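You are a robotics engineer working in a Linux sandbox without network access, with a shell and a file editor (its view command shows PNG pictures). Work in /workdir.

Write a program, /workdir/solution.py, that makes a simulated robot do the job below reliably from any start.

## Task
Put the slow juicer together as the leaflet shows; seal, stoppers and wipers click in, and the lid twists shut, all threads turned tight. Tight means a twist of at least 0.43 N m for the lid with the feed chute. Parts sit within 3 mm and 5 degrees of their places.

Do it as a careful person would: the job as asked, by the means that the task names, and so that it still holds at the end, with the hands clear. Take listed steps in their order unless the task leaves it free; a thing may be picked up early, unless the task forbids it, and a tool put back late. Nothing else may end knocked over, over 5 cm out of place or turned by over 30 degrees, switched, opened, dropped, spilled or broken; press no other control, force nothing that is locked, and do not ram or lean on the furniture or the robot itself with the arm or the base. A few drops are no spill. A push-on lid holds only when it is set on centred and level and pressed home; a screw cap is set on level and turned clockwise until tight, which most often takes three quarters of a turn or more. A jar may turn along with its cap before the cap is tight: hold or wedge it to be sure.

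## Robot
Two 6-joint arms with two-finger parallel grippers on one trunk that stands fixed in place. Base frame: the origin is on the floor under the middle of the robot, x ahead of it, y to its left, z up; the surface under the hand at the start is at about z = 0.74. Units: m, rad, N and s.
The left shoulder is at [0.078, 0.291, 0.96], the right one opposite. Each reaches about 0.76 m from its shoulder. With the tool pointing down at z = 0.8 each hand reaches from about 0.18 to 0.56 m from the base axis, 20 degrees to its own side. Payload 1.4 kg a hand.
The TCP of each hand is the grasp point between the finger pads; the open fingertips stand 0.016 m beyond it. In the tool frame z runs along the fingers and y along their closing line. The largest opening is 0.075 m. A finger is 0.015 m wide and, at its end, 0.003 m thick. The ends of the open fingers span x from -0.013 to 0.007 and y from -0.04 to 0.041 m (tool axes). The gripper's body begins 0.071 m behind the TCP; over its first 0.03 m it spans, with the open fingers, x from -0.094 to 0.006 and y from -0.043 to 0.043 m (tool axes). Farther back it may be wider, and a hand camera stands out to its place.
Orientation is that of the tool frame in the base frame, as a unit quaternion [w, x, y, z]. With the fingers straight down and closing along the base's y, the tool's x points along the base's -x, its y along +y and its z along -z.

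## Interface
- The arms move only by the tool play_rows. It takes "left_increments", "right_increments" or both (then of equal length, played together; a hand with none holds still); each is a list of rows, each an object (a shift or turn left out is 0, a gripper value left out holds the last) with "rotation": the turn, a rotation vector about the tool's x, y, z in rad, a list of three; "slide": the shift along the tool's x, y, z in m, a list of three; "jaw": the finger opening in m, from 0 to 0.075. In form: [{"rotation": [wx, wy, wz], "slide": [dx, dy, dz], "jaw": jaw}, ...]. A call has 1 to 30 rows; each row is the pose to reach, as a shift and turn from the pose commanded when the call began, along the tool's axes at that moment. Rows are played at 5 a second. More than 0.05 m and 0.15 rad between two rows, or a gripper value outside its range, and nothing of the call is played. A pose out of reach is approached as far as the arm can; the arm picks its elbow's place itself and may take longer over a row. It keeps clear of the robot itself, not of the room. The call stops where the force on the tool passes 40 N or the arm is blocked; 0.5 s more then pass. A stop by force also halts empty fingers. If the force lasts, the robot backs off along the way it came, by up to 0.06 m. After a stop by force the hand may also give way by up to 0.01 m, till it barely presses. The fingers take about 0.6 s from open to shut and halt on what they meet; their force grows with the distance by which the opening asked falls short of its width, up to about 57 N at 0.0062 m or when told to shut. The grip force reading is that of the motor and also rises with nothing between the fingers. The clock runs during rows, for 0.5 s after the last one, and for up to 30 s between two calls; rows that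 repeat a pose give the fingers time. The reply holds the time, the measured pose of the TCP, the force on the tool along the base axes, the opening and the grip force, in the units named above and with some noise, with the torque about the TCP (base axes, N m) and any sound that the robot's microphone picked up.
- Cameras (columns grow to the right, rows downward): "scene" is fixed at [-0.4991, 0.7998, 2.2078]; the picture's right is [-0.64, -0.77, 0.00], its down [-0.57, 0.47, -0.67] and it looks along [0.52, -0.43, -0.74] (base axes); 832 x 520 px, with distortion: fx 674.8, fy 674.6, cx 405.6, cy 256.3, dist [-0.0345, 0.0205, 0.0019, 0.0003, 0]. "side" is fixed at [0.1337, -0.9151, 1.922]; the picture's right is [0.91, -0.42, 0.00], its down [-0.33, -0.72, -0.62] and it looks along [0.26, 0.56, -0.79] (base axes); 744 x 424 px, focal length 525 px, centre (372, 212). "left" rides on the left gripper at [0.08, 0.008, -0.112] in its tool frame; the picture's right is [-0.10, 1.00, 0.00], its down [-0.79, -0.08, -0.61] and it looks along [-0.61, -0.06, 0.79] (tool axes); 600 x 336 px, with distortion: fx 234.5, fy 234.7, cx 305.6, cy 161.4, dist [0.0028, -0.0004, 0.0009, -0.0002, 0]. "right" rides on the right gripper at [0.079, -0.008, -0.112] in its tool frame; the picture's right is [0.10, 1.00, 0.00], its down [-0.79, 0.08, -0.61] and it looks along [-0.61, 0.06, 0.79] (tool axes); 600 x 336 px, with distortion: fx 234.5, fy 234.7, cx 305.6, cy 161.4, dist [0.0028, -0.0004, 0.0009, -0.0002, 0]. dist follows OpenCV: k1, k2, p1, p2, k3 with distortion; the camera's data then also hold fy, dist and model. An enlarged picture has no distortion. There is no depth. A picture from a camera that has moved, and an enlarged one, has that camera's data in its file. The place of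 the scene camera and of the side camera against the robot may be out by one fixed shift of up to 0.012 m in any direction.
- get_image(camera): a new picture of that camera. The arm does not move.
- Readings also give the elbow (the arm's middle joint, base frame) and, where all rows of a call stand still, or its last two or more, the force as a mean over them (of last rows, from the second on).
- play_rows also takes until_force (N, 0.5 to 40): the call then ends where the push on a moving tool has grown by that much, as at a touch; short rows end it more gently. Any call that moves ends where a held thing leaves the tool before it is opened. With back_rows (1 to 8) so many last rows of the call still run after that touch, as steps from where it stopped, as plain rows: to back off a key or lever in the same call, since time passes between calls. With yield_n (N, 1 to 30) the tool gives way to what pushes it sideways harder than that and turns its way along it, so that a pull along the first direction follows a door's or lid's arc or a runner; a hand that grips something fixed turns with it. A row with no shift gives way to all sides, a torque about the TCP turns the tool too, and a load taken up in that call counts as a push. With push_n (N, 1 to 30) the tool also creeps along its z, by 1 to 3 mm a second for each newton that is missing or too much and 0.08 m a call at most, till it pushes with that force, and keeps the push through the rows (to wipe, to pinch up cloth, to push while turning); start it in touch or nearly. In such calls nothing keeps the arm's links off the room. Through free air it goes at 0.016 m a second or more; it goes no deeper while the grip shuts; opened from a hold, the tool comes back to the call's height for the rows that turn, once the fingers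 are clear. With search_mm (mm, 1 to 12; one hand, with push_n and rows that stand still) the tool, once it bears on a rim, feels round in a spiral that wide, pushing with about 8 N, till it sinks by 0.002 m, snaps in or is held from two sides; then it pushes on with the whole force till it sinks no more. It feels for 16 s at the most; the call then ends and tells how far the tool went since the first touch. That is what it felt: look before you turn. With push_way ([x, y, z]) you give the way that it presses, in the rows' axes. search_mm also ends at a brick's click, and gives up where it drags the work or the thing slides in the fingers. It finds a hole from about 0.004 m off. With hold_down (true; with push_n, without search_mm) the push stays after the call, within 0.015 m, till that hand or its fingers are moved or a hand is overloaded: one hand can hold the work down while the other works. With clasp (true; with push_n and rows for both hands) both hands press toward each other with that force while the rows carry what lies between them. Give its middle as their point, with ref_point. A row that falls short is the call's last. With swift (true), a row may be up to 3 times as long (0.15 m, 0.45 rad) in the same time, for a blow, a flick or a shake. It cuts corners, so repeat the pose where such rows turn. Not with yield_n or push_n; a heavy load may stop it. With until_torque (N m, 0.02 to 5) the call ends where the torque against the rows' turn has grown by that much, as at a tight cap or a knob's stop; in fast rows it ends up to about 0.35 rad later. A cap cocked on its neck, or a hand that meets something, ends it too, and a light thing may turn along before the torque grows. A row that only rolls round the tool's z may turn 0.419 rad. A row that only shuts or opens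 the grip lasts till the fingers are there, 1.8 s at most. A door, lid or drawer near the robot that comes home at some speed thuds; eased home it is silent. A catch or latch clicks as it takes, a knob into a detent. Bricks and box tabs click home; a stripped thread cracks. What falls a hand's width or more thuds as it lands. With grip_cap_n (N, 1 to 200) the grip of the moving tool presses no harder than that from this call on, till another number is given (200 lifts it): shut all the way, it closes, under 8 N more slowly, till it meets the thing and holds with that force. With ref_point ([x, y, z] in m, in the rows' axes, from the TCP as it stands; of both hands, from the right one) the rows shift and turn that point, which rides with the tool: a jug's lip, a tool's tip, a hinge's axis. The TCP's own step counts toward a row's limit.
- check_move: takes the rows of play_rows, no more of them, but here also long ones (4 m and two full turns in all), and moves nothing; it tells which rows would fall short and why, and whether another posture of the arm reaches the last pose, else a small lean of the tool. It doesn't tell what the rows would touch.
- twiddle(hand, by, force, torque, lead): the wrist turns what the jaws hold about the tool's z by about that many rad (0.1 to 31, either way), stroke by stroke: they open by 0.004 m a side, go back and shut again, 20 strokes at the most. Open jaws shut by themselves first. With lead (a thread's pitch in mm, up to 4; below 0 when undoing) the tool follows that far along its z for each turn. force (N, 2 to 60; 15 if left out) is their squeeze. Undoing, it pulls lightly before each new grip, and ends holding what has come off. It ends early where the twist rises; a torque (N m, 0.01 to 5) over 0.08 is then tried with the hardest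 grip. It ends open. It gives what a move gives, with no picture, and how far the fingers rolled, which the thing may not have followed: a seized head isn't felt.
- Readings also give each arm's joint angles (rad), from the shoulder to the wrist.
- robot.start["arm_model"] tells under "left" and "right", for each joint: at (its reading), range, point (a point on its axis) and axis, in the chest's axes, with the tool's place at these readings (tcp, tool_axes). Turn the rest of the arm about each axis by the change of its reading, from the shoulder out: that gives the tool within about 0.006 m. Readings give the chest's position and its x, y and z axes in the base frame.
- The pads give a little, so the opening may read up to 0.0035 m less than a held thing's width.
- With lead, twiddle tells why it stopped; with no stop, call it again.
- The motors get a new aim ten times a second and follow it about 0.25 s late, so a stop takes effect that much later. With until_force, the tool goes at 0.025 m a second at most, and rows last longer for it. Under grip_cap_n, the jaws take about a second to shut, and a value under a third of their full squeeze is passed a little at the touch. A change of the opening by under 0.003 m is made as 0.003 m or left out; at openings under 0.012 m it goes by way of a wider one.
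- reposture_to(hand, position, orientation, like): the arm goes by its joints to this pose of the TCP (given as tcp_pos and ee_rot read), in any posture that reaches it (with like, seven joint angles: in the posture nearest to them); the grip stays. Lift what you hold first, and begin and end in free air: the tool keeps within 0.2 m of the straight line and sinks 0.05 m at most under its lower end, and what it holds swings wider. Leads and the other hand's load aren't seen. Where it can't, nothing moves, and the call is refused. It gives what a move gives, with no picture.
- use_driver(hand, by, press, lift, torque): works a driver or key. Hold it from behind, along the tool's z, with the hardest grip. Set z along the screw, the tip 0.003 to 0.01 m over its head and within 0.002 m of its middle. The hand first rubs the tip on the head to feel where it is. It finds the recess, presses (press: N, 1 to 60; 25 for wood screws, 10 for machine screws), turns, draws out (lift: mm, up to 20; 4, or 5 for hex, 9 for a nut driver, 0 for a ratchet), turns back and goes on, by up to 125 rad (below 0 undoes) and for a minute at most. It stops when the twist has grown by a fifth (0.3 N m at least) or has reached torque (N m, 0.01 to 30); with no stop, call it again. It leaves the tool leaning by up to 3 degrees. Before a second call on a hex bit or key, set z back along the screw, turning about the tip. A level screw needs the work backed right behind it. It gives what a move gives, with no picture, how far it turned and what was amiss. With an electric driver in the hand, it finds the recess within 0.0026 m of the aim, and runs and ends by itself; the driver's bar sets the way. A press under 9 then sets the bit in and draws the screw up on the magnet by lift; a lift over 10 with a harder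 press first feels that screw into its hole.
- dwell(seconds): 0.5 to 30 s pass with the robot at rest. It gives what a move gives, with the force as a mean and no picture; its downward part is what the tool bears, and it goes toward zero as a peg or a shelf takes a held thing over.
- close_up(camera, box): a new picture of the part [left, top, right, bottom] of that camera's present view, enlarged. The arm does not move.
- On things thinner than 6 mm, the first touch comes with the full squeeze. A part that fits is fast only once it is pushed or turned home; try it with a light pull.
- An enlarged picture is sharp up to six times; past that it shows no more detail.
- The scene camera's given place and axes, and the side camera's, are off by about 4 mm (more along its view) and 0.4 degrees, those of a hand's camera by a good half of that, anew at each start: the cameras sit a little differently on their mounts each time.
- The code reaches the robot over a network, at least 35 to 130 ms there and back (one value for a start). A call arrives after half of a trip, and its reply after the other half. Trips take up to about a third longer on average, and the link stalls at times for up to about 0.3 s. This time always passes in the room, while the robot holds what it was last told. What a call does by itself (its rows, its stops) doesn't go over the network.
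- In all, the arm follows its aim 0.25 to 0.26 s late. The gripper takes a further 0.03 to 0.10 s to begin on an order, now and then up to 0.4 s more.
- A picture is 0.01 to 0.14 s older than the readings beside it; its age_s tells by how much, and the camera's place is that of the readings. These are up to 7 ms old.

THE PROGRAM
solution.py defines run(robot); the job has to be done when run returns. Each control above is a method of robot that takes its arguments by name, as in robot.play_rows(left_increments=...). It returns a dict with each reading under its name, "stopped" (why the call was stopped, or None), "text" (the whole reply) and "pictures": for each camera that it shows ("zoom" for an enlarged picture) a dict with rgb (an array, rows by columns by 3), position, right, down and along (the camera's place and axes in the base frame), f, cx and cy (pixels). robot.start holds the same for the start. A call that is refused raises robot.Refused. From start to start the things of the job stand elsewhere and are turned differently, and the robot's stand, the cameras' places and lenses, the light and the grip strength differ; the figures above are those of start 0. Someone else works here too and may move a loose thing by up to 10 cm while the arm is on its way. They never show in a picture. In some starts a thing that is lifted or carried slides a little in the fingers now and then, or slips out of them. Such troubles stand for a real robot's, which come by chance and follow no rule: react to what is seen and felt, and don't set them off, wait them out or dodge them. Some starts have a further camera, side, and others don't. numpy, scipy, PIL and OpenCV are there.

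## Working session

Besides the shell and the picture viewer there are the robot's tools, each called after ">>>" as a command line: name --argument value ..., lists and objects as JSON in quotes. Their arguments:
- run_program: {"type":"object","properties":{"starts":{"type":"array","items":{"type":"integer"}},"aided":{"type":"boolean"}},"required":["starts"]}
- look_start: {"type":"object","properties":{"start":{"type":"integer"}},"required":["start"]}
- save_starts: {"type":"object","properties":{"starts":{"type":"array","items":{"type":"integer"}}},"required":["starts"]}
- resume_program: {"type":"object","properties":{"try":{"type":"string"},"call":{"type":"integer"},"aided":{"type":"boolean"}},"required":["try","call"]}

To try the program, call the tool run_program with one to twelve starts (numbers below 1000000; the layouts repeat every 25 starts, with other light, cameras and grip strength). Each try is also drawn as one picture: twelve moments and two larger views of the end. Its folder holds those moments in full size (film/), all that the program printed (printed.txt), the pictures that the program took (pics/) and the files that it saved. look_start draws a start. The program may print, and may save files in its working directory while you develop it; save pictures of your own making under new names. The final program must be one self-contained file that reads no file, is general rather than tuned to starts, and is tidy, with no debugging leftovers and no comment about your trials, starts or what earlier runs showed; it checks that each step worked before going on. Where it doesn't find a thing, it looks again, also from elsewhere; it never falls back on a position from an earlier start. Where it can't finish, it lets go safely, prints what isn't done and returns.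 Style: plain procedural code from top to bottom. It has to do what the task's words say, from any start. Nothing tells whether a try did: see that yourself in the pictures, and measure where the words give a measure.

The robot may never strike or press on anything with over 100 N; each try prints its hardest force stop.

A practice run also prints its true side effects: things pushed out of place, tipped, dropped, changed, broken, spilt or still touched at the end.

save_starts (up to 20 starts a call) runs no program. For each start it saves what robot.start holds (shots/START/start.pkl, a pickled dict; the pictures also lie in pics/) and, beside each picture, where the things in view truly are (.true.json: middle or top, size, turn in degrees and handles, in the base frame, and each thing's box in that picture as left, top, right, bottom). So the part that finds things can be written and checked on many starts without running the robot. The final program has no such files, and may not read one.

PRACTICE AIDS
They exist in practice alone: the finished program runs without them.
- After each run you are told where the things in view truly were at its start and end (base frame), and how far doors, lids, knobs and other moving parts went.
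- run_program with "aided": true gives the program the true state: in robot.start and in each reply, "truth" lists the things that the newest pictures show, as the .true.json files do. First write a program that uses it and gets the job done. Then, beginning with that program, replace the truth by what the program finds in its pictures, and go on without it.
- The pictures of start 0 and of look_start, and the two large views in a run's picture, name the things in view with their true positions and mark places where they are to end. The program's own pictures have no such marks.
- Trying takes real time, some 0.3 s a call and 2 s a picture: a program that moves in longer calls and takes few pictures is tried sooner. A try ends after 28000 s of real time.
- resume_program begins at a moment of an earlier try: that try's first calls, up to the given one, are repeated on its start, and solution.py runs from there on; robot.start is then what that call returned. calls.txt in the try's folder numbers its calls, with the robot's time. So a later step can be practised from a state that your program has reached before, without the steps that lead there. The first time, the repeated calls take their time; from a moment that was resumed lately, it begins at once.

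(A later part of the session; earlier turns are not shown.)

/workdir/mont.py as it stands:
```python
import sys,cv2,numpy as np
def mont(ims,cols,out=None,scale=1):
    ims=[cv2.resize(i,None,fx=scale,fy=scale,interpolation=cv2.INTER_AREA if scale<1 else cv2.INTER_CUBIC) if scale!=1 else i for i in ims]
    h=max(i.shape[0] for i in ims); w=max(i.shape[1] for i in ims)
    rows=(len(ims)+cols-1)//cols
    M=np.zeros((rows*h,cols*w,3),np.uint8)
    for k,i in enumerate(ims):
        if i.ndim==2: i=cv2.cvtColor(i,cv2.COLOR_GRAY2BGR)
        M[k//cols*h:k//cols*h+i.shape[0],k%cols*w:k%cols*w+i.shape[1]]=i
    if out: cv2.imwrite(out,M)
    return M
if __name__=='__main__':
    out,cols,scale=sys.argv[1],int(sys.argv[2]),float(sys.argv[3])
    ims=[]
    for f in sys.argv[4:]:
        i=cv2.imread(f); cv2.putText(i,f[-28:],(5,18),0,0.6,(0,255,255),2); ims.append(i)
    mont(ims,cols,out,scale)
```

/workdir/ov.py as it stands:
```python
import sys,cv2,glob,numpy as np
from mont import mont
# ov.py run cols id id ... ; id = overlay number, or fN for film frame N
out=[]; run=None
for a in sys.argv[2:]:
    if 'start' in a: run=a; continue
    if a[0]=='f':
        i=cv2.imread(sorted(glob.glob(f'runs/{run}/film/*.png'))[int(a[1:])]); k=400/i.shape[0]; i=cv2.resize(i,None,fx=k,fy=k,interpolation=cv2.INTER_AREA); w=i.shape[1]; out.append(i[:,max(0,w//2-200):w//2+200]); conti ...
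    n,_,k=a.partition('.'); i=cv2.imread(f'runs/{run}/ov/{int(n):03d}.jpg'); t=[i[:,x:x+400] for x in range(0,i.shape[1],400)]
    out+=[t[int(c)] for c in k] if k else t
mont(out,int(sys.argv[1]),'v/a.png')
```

```bash
cd /workdir && grep 'turn \|!!' runs/032_start1/log.txt | sed 's/  */ /g' | cut -c1-110; grep -h 'settle' runs/032_start1/log.txt | sed 's/  */ /g' | cut -c1-110 | tail -24; python3 ov.py 5 032_start1 129 130 132 133.01 134 136 147.0
```

```text
[777 1142] turn 0.1 z -0.7 w [-0.52 1.59 -4.78 -0.19] M -0.05 0
[778 1143] turn 4.4 z -0.9 w [-1.5 8.37 -9.19 -1.34] M -0.01 0
[779 1144] turn 8.8 z -0.9 w [-1.23 6.03 -7.74 -0.93] M 0.02 0
[780 1146] turn 13.0 z -1.0 w [-0.74 4.26 -6.66 -0.73] M 0.1 0
[781 1147] turn 17.4 z -1.4 w [-0.62 2.33 -5.33 -0.4 ] M 0.13 0
[782 1148] turn 21.5 z -1.7 w [ 0.17 2.48 -5.19 -0.48] M 0.08 0
[783 1149] turn 25.8 z -1.9 w [ 0.54 0.64 -4.02 -0.22] M 0.07 0
[784 1151] turn 29.4 z -2.3 w [ 0.02 4.13 -6.04 -0.7 ] M 0.18 0
[785 1152] turn 32.9 z -2.2 w [ 0.47 3.25 -5.64 -0.63] M 0.17 0
[786 1153] turn 36.3 z -2.3 w [ 0.79 2.49 -5.05 -0.57] M 0.23 0
[787 1154] turn 39.4 z -2.3 w [ 2.18 0.38 -3.69 -0.49] M 0.24 0
[788 1156] turn 42.2 z -2.8 w [ 1.83 0.39 -3.38 -0.51] M 0.36 0
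[789 1157] turn 44.8 z -2.6 w [-0.49 4.71 -6.94 -0.76] M 0.4 0
[790 1158] turn 47.7 z -2.9 w [ 0.81 1.45 -4.56 -0.52] M 0.34 0
[791 1159] turn 50.2 z -3.2 w [ 0.9 1.25 -4.64 -0.57] M 0.44 0
[792 1160] turn 52.8 z -3.3 w [ 1.69 0.07 -3.76 -0.51] M 0.41 0
[793 1162] turn 55.7 z -3.5 w [ 1.78 -0.35 -3.51 -0.45] M 0.39 0
[794 1163] turn 56.4 z -3.7 w [ 4.21 1.64 -3.54 -1.14] M 0.86 0
[795 1164] turn 56.8 z -3.4 w [-0.74 -1.48 -4.14 -0.52] M 0.59 0.75
[796 1165] turn 56.9 z -3.5 w [-0.43 -0.9 -4.05 -0.64] M 0.72 0.75
[797 1166] turn 56.9 z -3.4 w [-0.3 -0.65 -4.28 -0.68] M 0.64 0.75
[798 1168] turn 56.2 z -3.5 w [ 0.62 -0.46 -4.04 -0.13] M -0.03 0
[651 961] settle left [-0.07 0.12 -0.31 0.21 -0.09 -0.01] [0.9 0.1 0.5]
[653 965] settle left [ 0.22 0.13 -0.16 -0.18 0.09 0.25] [1.4 1.4 0.1]
[654 967] settle left [ 0.05 0.1 -0.15 -0.04 0.23 0.06] [ 1. -0.2 0.2]
[666 984] settle left [ 0.15 -0.43 -0. -0.19 0.34 0.12] [ 0.6 -0.4 2.9]
[669 986] settle left [-0.05 -0.02 -0.25 -0.17 0.19 -0.06] [ 0.6 -1.9 1.5]
[688 1014] settle right [ 0.11 0. -0.45 0.03 0.29 -0.08] [ 1.9 -0.5 2.7]
[690 1017] settle right [ 0.06 0.2 -0.76 0.37 0.1 0.06] [ 1.7 -0.2 2. ]
[692 1020] settle right [-0.1 0.28 -0.03 0.33 -0.09 -0.1 ] [-2. -0.2 -3.3]
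[693 1023] settle right [ 0.15 0.17 0.26 -0.13 0.34 0.03] [-0.9 1. -3.2]
[694 1025] settle right [-0.01 0.13 -0.6 1.02 -0.17 0.02] [-1. 0.8 0.4]
[708 1046] settle right [-0.01 -0.21 -0. -0.15 0.12 -0. ] [0.6 0.1 1.6]
[711 1049] settle right [-0.11 -0.12 -0.14 -0.21 -0.04 0.02] [1.3 0.6 2.3]
[729 1075] settle right [-0.02 0.23 -0.35 -0.07 -0.1 -0.26] [1.8 0.2 0.1]
[731 1078] settle right [-0.01 -0.01 -0.47 0.62 0.05 -0.03] [ 0.2 -0.2 1.9]
[733 1081] settle right [-0.04 0.16 0.01 -0.12 -0.04 0.09] [ 0. -0.2 -1.3]
[747 1099] settle right [-0.07 0.14 -0.2 0.26 0.17 -0.02] [ 0.7 -0.8 -0.1]
[750 1102] settle right [-0.06 -0.03 -0.09 0.07 0.11 -0.13] [ 0.6 -0.5 0.6]
[771 1130] settle left [ 0.03 -0.2 0.61 -0.42 0.05 0.26] [-0.2 0.7 -1.6]
[773 1134] settle left [-0.01 -0.07 -0.21 -0.08 -0.02 0.07] [ 0.5 -0.9 1.6]
[774 1136] settle left [-0.01 -0.09 -0.15 -0. -0.08 0.04] [ 0.3 -0.3 1.4]
[775 1139] settle left [ 0.11 -0.1 -0.11 -0.11 -0.2 -0.04] [1.4 0.1 1.5]
```

View /workdir/v/a.png

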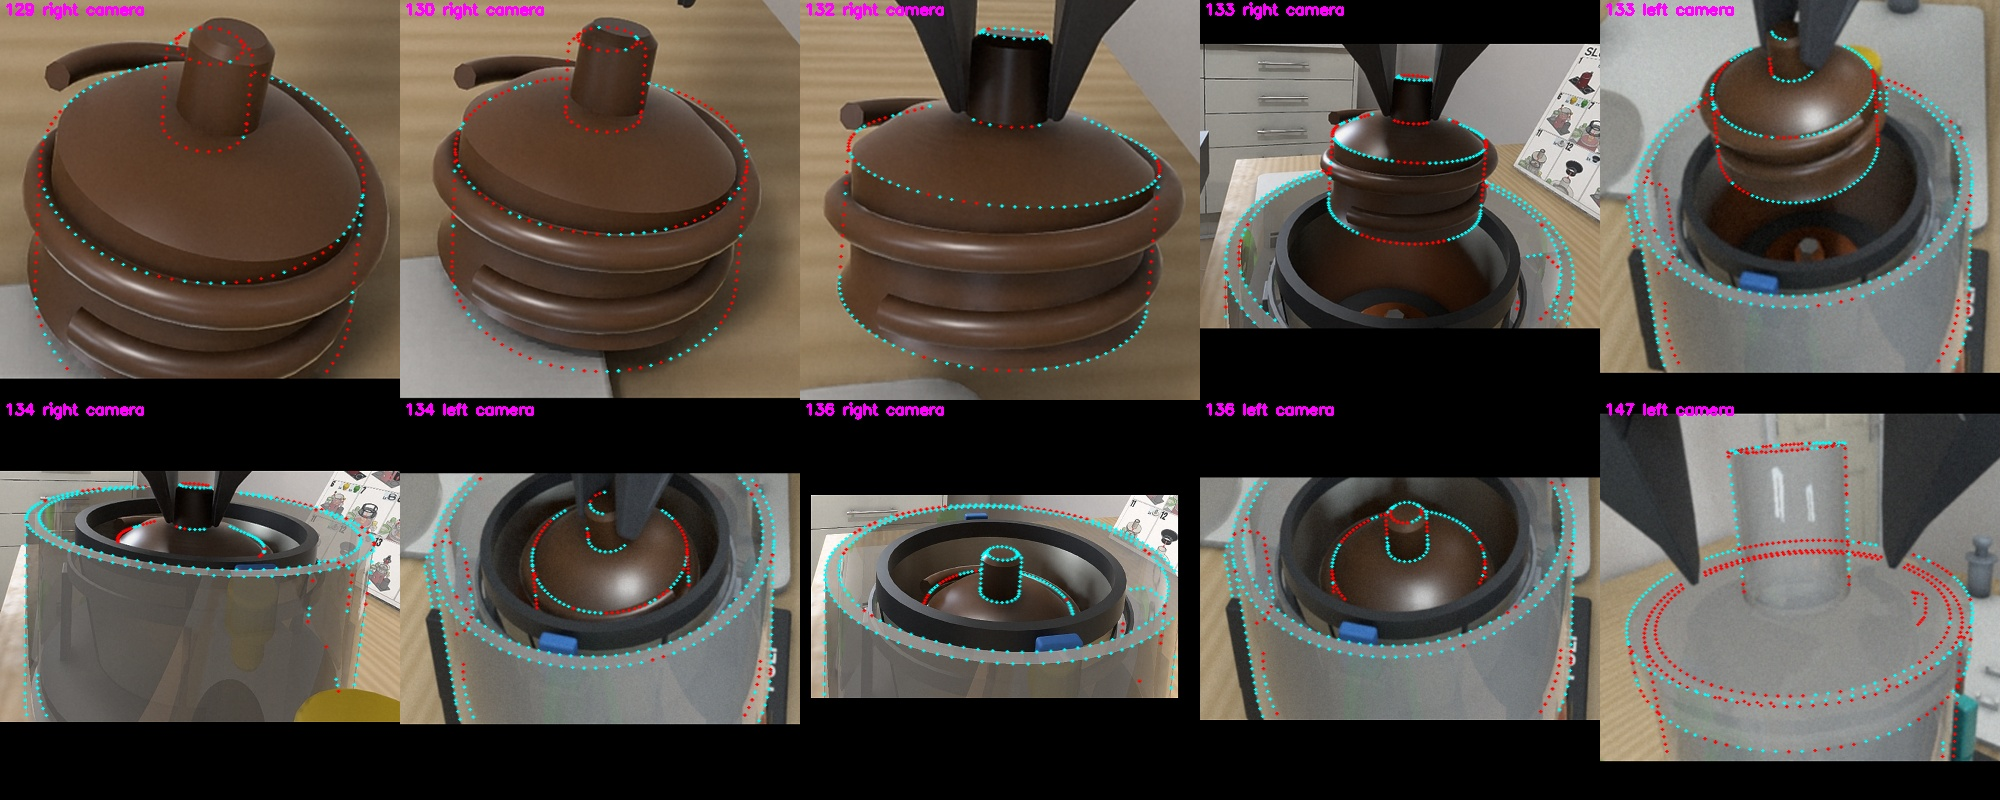

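```bash
cd /workdir && wc -l src/*.py dev/*.py old/*.py
```

```text
    92 src/00_head.py
   161 src/10_solids.py
    71 src/20_parts.py
    96 src/25_robot.py
   167 src/30_state.py
   217 src/35_fit.py
   315 src/40_plan.py
   194 src/45_move.py
   144 src/50_look.py
    15 src/55_find.py
   101 src/60_hold.py
   125 src/65_base.py
   116 src/70_seat.py
    75 src/75_press.py
    64 src/80_twist.py
    54 dev/align.py
    19 dev/armfit.py
    32 dev/armfit2.py
    16 dev/e1.py
    46 dev/e2.py
    17 dev/e3.py
    29 dev/e_survey.py
    44 dev/env.py
    10 dev/env2.py
   109 dev/harness.py
    14 dev/joint.py
    25 dev/kp.py
   146 dev/lib0.py
     4 dev/m1.py
    34 dev/m2.py
    14 dev/m3.py
    13 dev/m4.py
     3 dev/m5.py
    62 dev/mock.py
    23 dev/off.py
    53 dev/params.py
    17 dev/prof.py
    23 dev/reach.py
    53 dev/shape.py
    35 dev/shape2.py
    53 dev/shape3.py
    14 dev/showv.py
    14 dev/t_base.py
    23 dev/t_fit.py
    19 dev/t_probe.py
    23 dev/t_probe2.py
     6 dev/t_route.py
    16 dev/top.py
    15 dev/top2.py
   240 old/30_fit_v1.py
  3271 total
```

```bash
cd /workdir && cat src/00_head.py src/10_solids.py src/20_parts.py
```

```text
"""Put the slow juicer together as its leaflet shows.

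Every part has a small solid model. Its pose is found by fitting the model's edges to enlarged
pictures, and is measured again before each grip, in the grip, and after each step.
"""
import itertools

import cv2
import numpy as np
from scipy.spatial import ConvexHull
from scipy.spatial.transform import Rotation

MM = 1e-3
DEG = np.pi / 180
X, Y, Z = np.eye(3)
TABLE = 0.74
MAT = 0.7477


# ---------------------------------------------------------------- poses

def turn(vector):
    return cv2.Rodrigues(np.asarray(vector, float))[0]


def turn_of(matrix):
    return Rotation.from_matrix(matrix[:3, :3]).as_rotvec()


def pose(rotation=None, position=None):
    m = np.eye(4)
    if rotation is not None:
        m[:3, :3] = rotation
    if position is not None:
        m[:3, 3] = position
    return m


def inverse(m):
    return pose(m[:3, :3].T, -m[:3, :3].T @ m[:3, 3])


def apply(m, points):
    return np.asarray(points) @ m[:3, :3].T + m[:3, 3]


def shifted(m, shift):
    return pose(m[:3, :3], m[:3, 3] + shift)


def turned(m, vector, pivot):
    r = turn(vector)
    return pose(r @ m[:3, :3], pivot + r @ (m[:3, 3] - pivot))


def norm(v):
    return np.linalg.norm(v, axis=-1)


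def unit(v):
    return v / (norm(v)[..., None] + 1e-12)


def wrap(angle, period=2 * np.pi):
    return (angle + period / 2) % period - period / 2


def heading(v):
    return np.arctan2(v[1], v[0])


def flat(angle):
    return np.array([np.cos(angle), np.sin(angle), 0.0])


def angle_between(a, b):
    return np.arctan2(norm(np.cross(a, b)), a @ b)


def swing(a, b):
    """The shortest turn, as a vector, that brings direction a to direction b."""
    return unit(np.cross(a, b)) * angle_between(a, b)


def between(a, b, share):
    return pose(turn(share * turn_of(b[:3, :3] @ a[:3, :3].T)) @ a[:3, :3],
                a[:3, 3] + share * (b[:3, 3] - a[:3, 3]))


def standing(position, yaw=0.0):
    return pose(turn(yaw * Z), position)


# ---------------------------------------------------------------- solid models (sizes in mm)

def lathe(*corners, at=(0, 0)):
    """A solid of revolution. Corners are (radius, height, mark), up the outside and down the inside.

    Mark 1: the corner shows as a line; 0: only where it is the outline; -1: never.
    """
    c = np.array(corners, float)
    return {'rz': c[:, :2] * MM, 'mark': c[:, 2], 'at': np.array([*at, 0.0]) * MM}


def convex(corners, mark=0):
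    """The convex solid round some corners, with its faces' planes and its edges."""
    corners = np.array(list(corners), float) * MM
    hull = ConvexHull(corners)
    planes = hull.equations
    edges = [(*corners[np.delete(hull.simplices[i], k)], planes[i, :3], planes[j, :3])
             for (i, k), j in np.ndenumerate(hull.neighbors) if i < j and planes[i, :3] @ planes[j, :3] < 0.97]
    return {'planes': np.unique(planes.round(7), axis=0), 'edges': edges, 'faces': corners[hull.simplices],
            'mark': mark}


def block(x, y, z, mark=0):
    return convex(itertools.product(x, y, z), mark)


def ring_points(solid, radius, height, angles):
    radial = np.stack([np.cos(angles), np.sin(angles), 0 * angles], 1)
    return solid['at'] + radial * np.reshape(radius, (-1, 1)) + np.reshape(height, (-1, 1)) * Z, radial


def face_normals(solid):
    step = np.roll(solid['rz'], -1, 0) - solid['rz']
    return unit(np.stack([step[:, 1], -step[:, 0]], 1))


def creases(solid, spacing):
    """Points on a solid's corners: place, direction, the two faces' normals and the mark."""
    out = []
    if 'rz' in solid:
        normals = face_normals(solid)
        for k, (radius, height) in enumerate(solid['rz']):
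            if radius > 0 and solid['mark'][k] >= 0:
                count = max(20, int(2 * np.pi * radius / spacing))
                points, radial = ring_points(solid, radius, np.full(count, height),
                                             np.arange(count) * 2 * np.pi / count)
                faces = [radial * n[0] + Z * n[1] for n in (normals[k - 1], normals[k])]
                out.append(np.c_[points, np.cross(Z, radial), faces[0], faces[1], np.full(count, solid['mark'][k])])
    elif solid['mark'] >= 0:
        for a, b, one, other in solid['edges']:
            count = max(2, int(norm(b - a) / spacing))
            points = a + (np.arange(count)[:, None] + 0.7) / (count + 0.4) * (b - a)
            out.append(np.c_[points, np.tile([*unit(b - a), *one, *other, solid['mark']], (count, 1))])
    return out


def model(solids, spacing, clear=False, **more):
    part = dict(solids=solids, spacing=spacing * MM, clear=clear, **more)
    part['creases'] = np.vstack([c for s in solids for c in creases(s, part['spacing'])])
    part['skin'] = np.vstack([skin(s, max(part['spacing'] * 2, 4 * MM)) for s in solids])
    low, high = part['skin'].min(0), part['skin'].max(0)
    part['middle'] = np.array([0, 0, (low[2] + high[2]) / 2])
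    part['radius'] = norm(part['skin'] - part['middle']).max()
    part['box'] = (high + low) / 2, (high - low) / 2
    return part


def skin(solid, spacing):
    """Points spread over a solid's surface."""
    out = []
    if 'rz' not in solid:
        for face in solid['faces']:
            count = int(norm(face - np.roll(face, 1, 0)).max() / spacing * 1.5) + 1
            out += [np.array([i, j, count - i - j]) @ face / count
                    for i in range(count + 1) for j in range(count + 1 - i)]
        points = np.vstack([solid['faces'].reshape(-1, 3), out])
        return points[np.unique((points / spacing).round(), axis=0, return_index=True)[1]]
    for a, b in zip(solid['rz'], np.roll(solid['rz'], -1, 0)):
        for radius, height in np.linspace(a, b, int(norm(b - a) / spacing) + 1, endpoint=False):
            count = int(2 * np.pi * radius / spacing) + 1
            out.append(ring_points(solid, radius, np.full(count, height), np.arange(count) * 2 * np.pi / count)[0])
    return np.vstack(out)


def outline(part, eye):
    """The edges that a camera at eye could see: points, their directions and the ways out of the solid."""
    c = part['creases']
    view = eye - c[:, :3]
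    front = [(c[:, k:k + 3] * view).sum(1) > 0 for k in (6, 9)]
    marked = (c[:, 12] > 0) & (front[0] | front[1] | part['clear'])
    c = c[(front[0] != front[1]) | marked]
    out = [np.c_[c[:, :6], unit(c[:, 6:9] + c[:, 9:12])]]
    for solid in part['solids']:
        if 'rz' not in solid:
            continue
        e = eye - solid['at']
        for a, b, n in zip(solid['rz'], np.roll(solid['rz'], -1, 0), face_normals(solid)):
            if n[0] < 0.2 or norm(b - a) < 2.5 * MM:
                continue
            cosine = (a[0] + (b[0] - a[0]) * (e[2] - a[1]) / (b[1] - a[1])) / (np.hypot(e[0], e[1]) + 1e-9)
            if abs(cosine) < 0.95:
                count = max(2, int(norm(b - a) / part['spacing']))
                rz = np.tile(a + (np.arange(count)[:, None] + 0.5) / count * (b - a), (2, 1))
                angles = heading(e) + np.repeat([-1, 1], count) * np.arccos(cosine)
                points, radial = ring_points(solid, rz[:, 0], rz[:, 1], angles)
                out.append(np.c_[points, Z * n[0] - radial * n[1], radial * n[0] + Z * n[1]])
    out = np.vstack(out)
    return out[:, :3], out[:, 3:6], out[:, 6:]


def hides(part, points, eye, margin=0.0):
    """Which of the points the part hides from the eye; flat faces count as standing out by margin."""
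    hidden = np.zeros(len(points), bool)
    ray = eye - points
    share = np.clip(((part['middle'] - points) * ray).sum(1) / (ray * ray).sum(1), 0, 1)
    near = np.flatnonzero(norm(points + share[:, None] * ray - part['middle']) < part['radius'] + margin)
    if not len(near):
        return hidden
    d = ray[near] + 1e-12
    for solid in part['solids']:
        if 'rz' not in solid:
            rate = d @ solid['planes'][:, :3].T
            t = (margin - points[near] @ solid['planes'][:, :3].T - solid['planes'][:, 3]) / rate
            hidden[near] |= np.where(rate < 0, t, 0).max(1).clip(0) < np.where(rate > 0, t, 1).min(1).clip(max=1)
            continue
        p = points[near] - solid['at']
        a = solid['rz']
        dr, dz = (np.roll(a, -1, 0) - a).T
        dz = np.where(np.abs(dz) < 1e-6, 1e-6, dz)
        t0, t1 = (a[:, 1] - p[:, 2:]) / d[:, 2:], dz / d[:, 2:]
        dd, pd = (d[:, :2] ** 2).sum(1)[:, None], (p[:, :2] * d[:, :2]).sum(1)[:, None]
        qa = dd * t1 ** 2 - dr ** 2 + 1e-20
        qb = (dd * t0 + pd) * t1 - a[:, 0] * dr
        qc = (p[:, :2] ** 2).sum(1)[:, None] + (2 * pd + dd * t0) * t0 - a[:, 0] ** 2
        square = qb * qb - qa * qc
        for sign in (-1, 1):
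            along = (sign * np.sqrt(np.maximum(square, 0)) - qb) / qa
            t = t0 + along * t1
            hidden[near] |= ((square > 0) & (along >= 0) & (along <= 1) & (t > 0) & (t < 1)).any(1)
    return hidden


def distance(part, points):
    """How far the points lie outside the part (below 0: inside)."""
    best = np.full(len(points), np.inf)
    for solid in part['solids']:
        if 'rz' in solid:
            p = points - solid['at']
            a = solid['rz']
            dr, dz = (np.roll(a, -1, 0) - a).T
            r, z = np.hypot(p[:, 0], p[:, 1])[:, None] - a[:, 0], p[:, 2:] - a[:, 1]
            share = np.clip((r * dr + z * dz) / (dr * dr + dz * dz), 0, 1)
            gap = np.sqrt(((r - share * dr) ** 2 + (z - share * dz) ** 2).min(1))
            crossings = ((z < 0) != (z < dz)) & (r < dr * z / (dz + 1e-12))
            gap[crossings.sum(1) % 2 == 1] *= -1
        else:
            gap = (points @ solid['planes'][:, :3].T + solid['planes'][:, 3]).max(1)
        best = np.minimum(best, gap)
    return best

# ---------------------------------------------------------------- the juicer's parts

def tube(outer, inner, low, high, marks=(1, 1, 1, 1), at=(0, 0)):
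    return lathe(*zip((outer, outer, inner, inner), (low, high, high, low), marks), at=at)


def plug(stem, head, step, height, bore=0):
    return lathe((bore, 0, 0), (stem - 1, 0, 0), (stem, 1, 0), (stem, step, -1), (head, step, 0),
                 (head, height - 1.3, 0), (head - 1.3, height, 0), (bore, height, 1))


def can(height, mark):
    return lathe((0, 0, 0), (37.9, 0, mark), (37.9, height, 1), (35.4, height, 1), (35.4, 3, -1), (0, 3, 0))


def mat(stands):
    board = convex((sx * x, sy * y, z) for x, y in ((200, 146), (191, 155)) for sx in (-1, 1) for sy in (-1, 1)
                   for z in (0, 7.7))
    return model([board] + [block((x - 11, x + 11), (y - 7, y + 7), (7, 20), -1) for x, y in stands], 8, clear=True)


MATS = ('left mat', 'right mat')
STANDS = {'left mat': [(-167, -116), (-167, -61)], 'right mat': [(-171, 118), (-171, 56)]}
RIM = (-1, 1, 1, -1)
WIPER = [block((-2.2, 2.2), (-5.8, 5.8), (0, 54))]
PARTS = {name: mat(STANDS[name]) for name in MATS} | {
    'base': model([
        block((-174.6, 174.6), (-69.7, 69.7), (-0.8, 9)),
        lathe((0, 8, 0), (66.4, 8, -1), (66.4, 10, 1), (62, 139.9, -1), (62, 140, 1), (62, 150, 1),
              (57.6, 150, 1), (57.6, 140, -1), (5.6, 140, -1), (5.6, 172, 0), (4.5, 174, 0), (0, 174, 0)),
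        tube(44, 40.6, 8, 12.5, RIM, (128, 0)), tube(44, 40.6, 8, 12.5, RIM, (-128, 0)),
        tube(10.3, 7, 8, 39.7, RIM, (76, -52)),
        block((6.8, 12.7), (66.3, 75.7), (140, 166)), block((-6.8, -12.7), (66.3, 75.7), (140, 166)),
        block((-12.7, 12.7), (66.3, 75.7), (101, 140)),
        convex((12 * np.cos(a), y, 65.3 + 12 * np.sin(a)) for a in np.arange(12) * np.pi / 6 for y in (-67.2, -64)),
    ], 4),
    'brush': model([lathe((0, 0, 0), (4.9, 0, 0), (5.9, 1, 0), (5.9, 88, -1), (0, 88, 0)),
                    block((-4, 3), (-5.6, 5.6), (88, 124.5)), block((3, 14), (-5, 5), (92, 123), -1)], 2.5),
    'cup': model([can(105, 0)], 3),
    'beaker': model([can(95, 1)], 3, clear=True),
    'sieve': model([lathe((0, 0, 0), (26.5, 0, 0), (33, 19.9, -1), (41, 19.9, 1), (41, 28.8, 1), (30.9, 28.8, 1),
                          (30.9, 19.9, 1), (24.8, 2.8, 1), (0, 2.8, 0))], 3),
    'drum': model([
        lathe((16.9, 0, 1), (57, 0, -1), (57, 10.3, -1), (64, 10.3, 0), (64, 76, 1), (60, 76, 1), (60, 15, 1),
              (16.9, 15, 1)),
        block((-6, 6), (64, 76), (12.3, 49.7)),
        block((64, 119.6), (-12.8, 12.8), (15, 31)), block((-64, -119.6), (-10.4, 10.4), (15, 31)),
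        tube(13.2, 10.3, 31, 45.8, RIM, (96, 0)), tube(11, 8, 31, 45.8, RIM, (-96, 0)),
    ], 3.5, clear=True),
    'seal': model([plug(16.4, 21, 14.8, 25, 7)], 2),
    'juice stopper': model([plug(7.5, 12.45, 12, 25.7)], 1.5),
    'pulp stopper': model([plug(9.7, 14.8, 12, 25.7)], 1.5),
    'frame': model([tube(59, 38.9, 0, 5), tube(50.4, 48.3, 40, 45, (0, 0, 0, 0))] + [
        solid for s in (-1, 1) for solid in (
            block((48.6 * s, 58 * s), (-9.5, 9.5), (5, 42.3), 1),
            block((50.6 * s, 55.9 * s), (-6.3, 6.3), (42.3, 42.4)),
            block((-4.9, 4.9), (48.6 * s, 51.9 * s), (5, 40)))], 3),
    'wiper 1': model(WIPER, 1.5),
    'wiper 2': model(WIPER, 1.5),
    'strainer': model([lathe((37, 0, 0), (47, 50, -1), (47.4, 50, 1), (47.4, 58, 1), (43.4, 58, 1), (43.4, 50, 1),
                             (35.1, 5, 1), (22.1, 5, 0), (22.1, 0, 0))], 3),
    'auger': model([lathe((0, 0, 0), (30.2, 0, 0), (29.8, 27.3, 1), (18, 32.3, -1), (7.8, 33.8, 1), (7.8, 48, 0),
                          (6, 50, 1), (0, 50, 0))], 2),
    'lid': model([lathe((68, 0, 0), (68, 15.5, 1), (22.4, 15.5, -1), (22.4, 75, 1), (19.3, 75, 1), (19.3, 12, -1),
                        (64.5, 12, -1), (64.5, 0, -1))], 3.5, clear=True),
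    'funnel': model([lathe((27.1, 0, 0), (27.1, 14, -1), (46.5, 36, 1), (42.9, 36, 1), (24.5, 15, 1), (18.9, 15, 1),
                           (18.9, 12, 0), (23.3, 12, -1), (23.3, 0, 0))], 3),
    'pusher': model([lathe((0, 0, 0), (16.5, 0, 0), (18, 1.5, 0), (18, 61.8, -1), (23.5, 61.8, 0), (23.5, 65.7, 1),
                           (9, 65.7, -1), (9, 82.3, -1), (10.9, 82.3, 0), (13.9, 85.3, 0), (13.9, 95, 0),
                           (10.9, 98, 0), (0, 98, 0))], 2.5),
}
```

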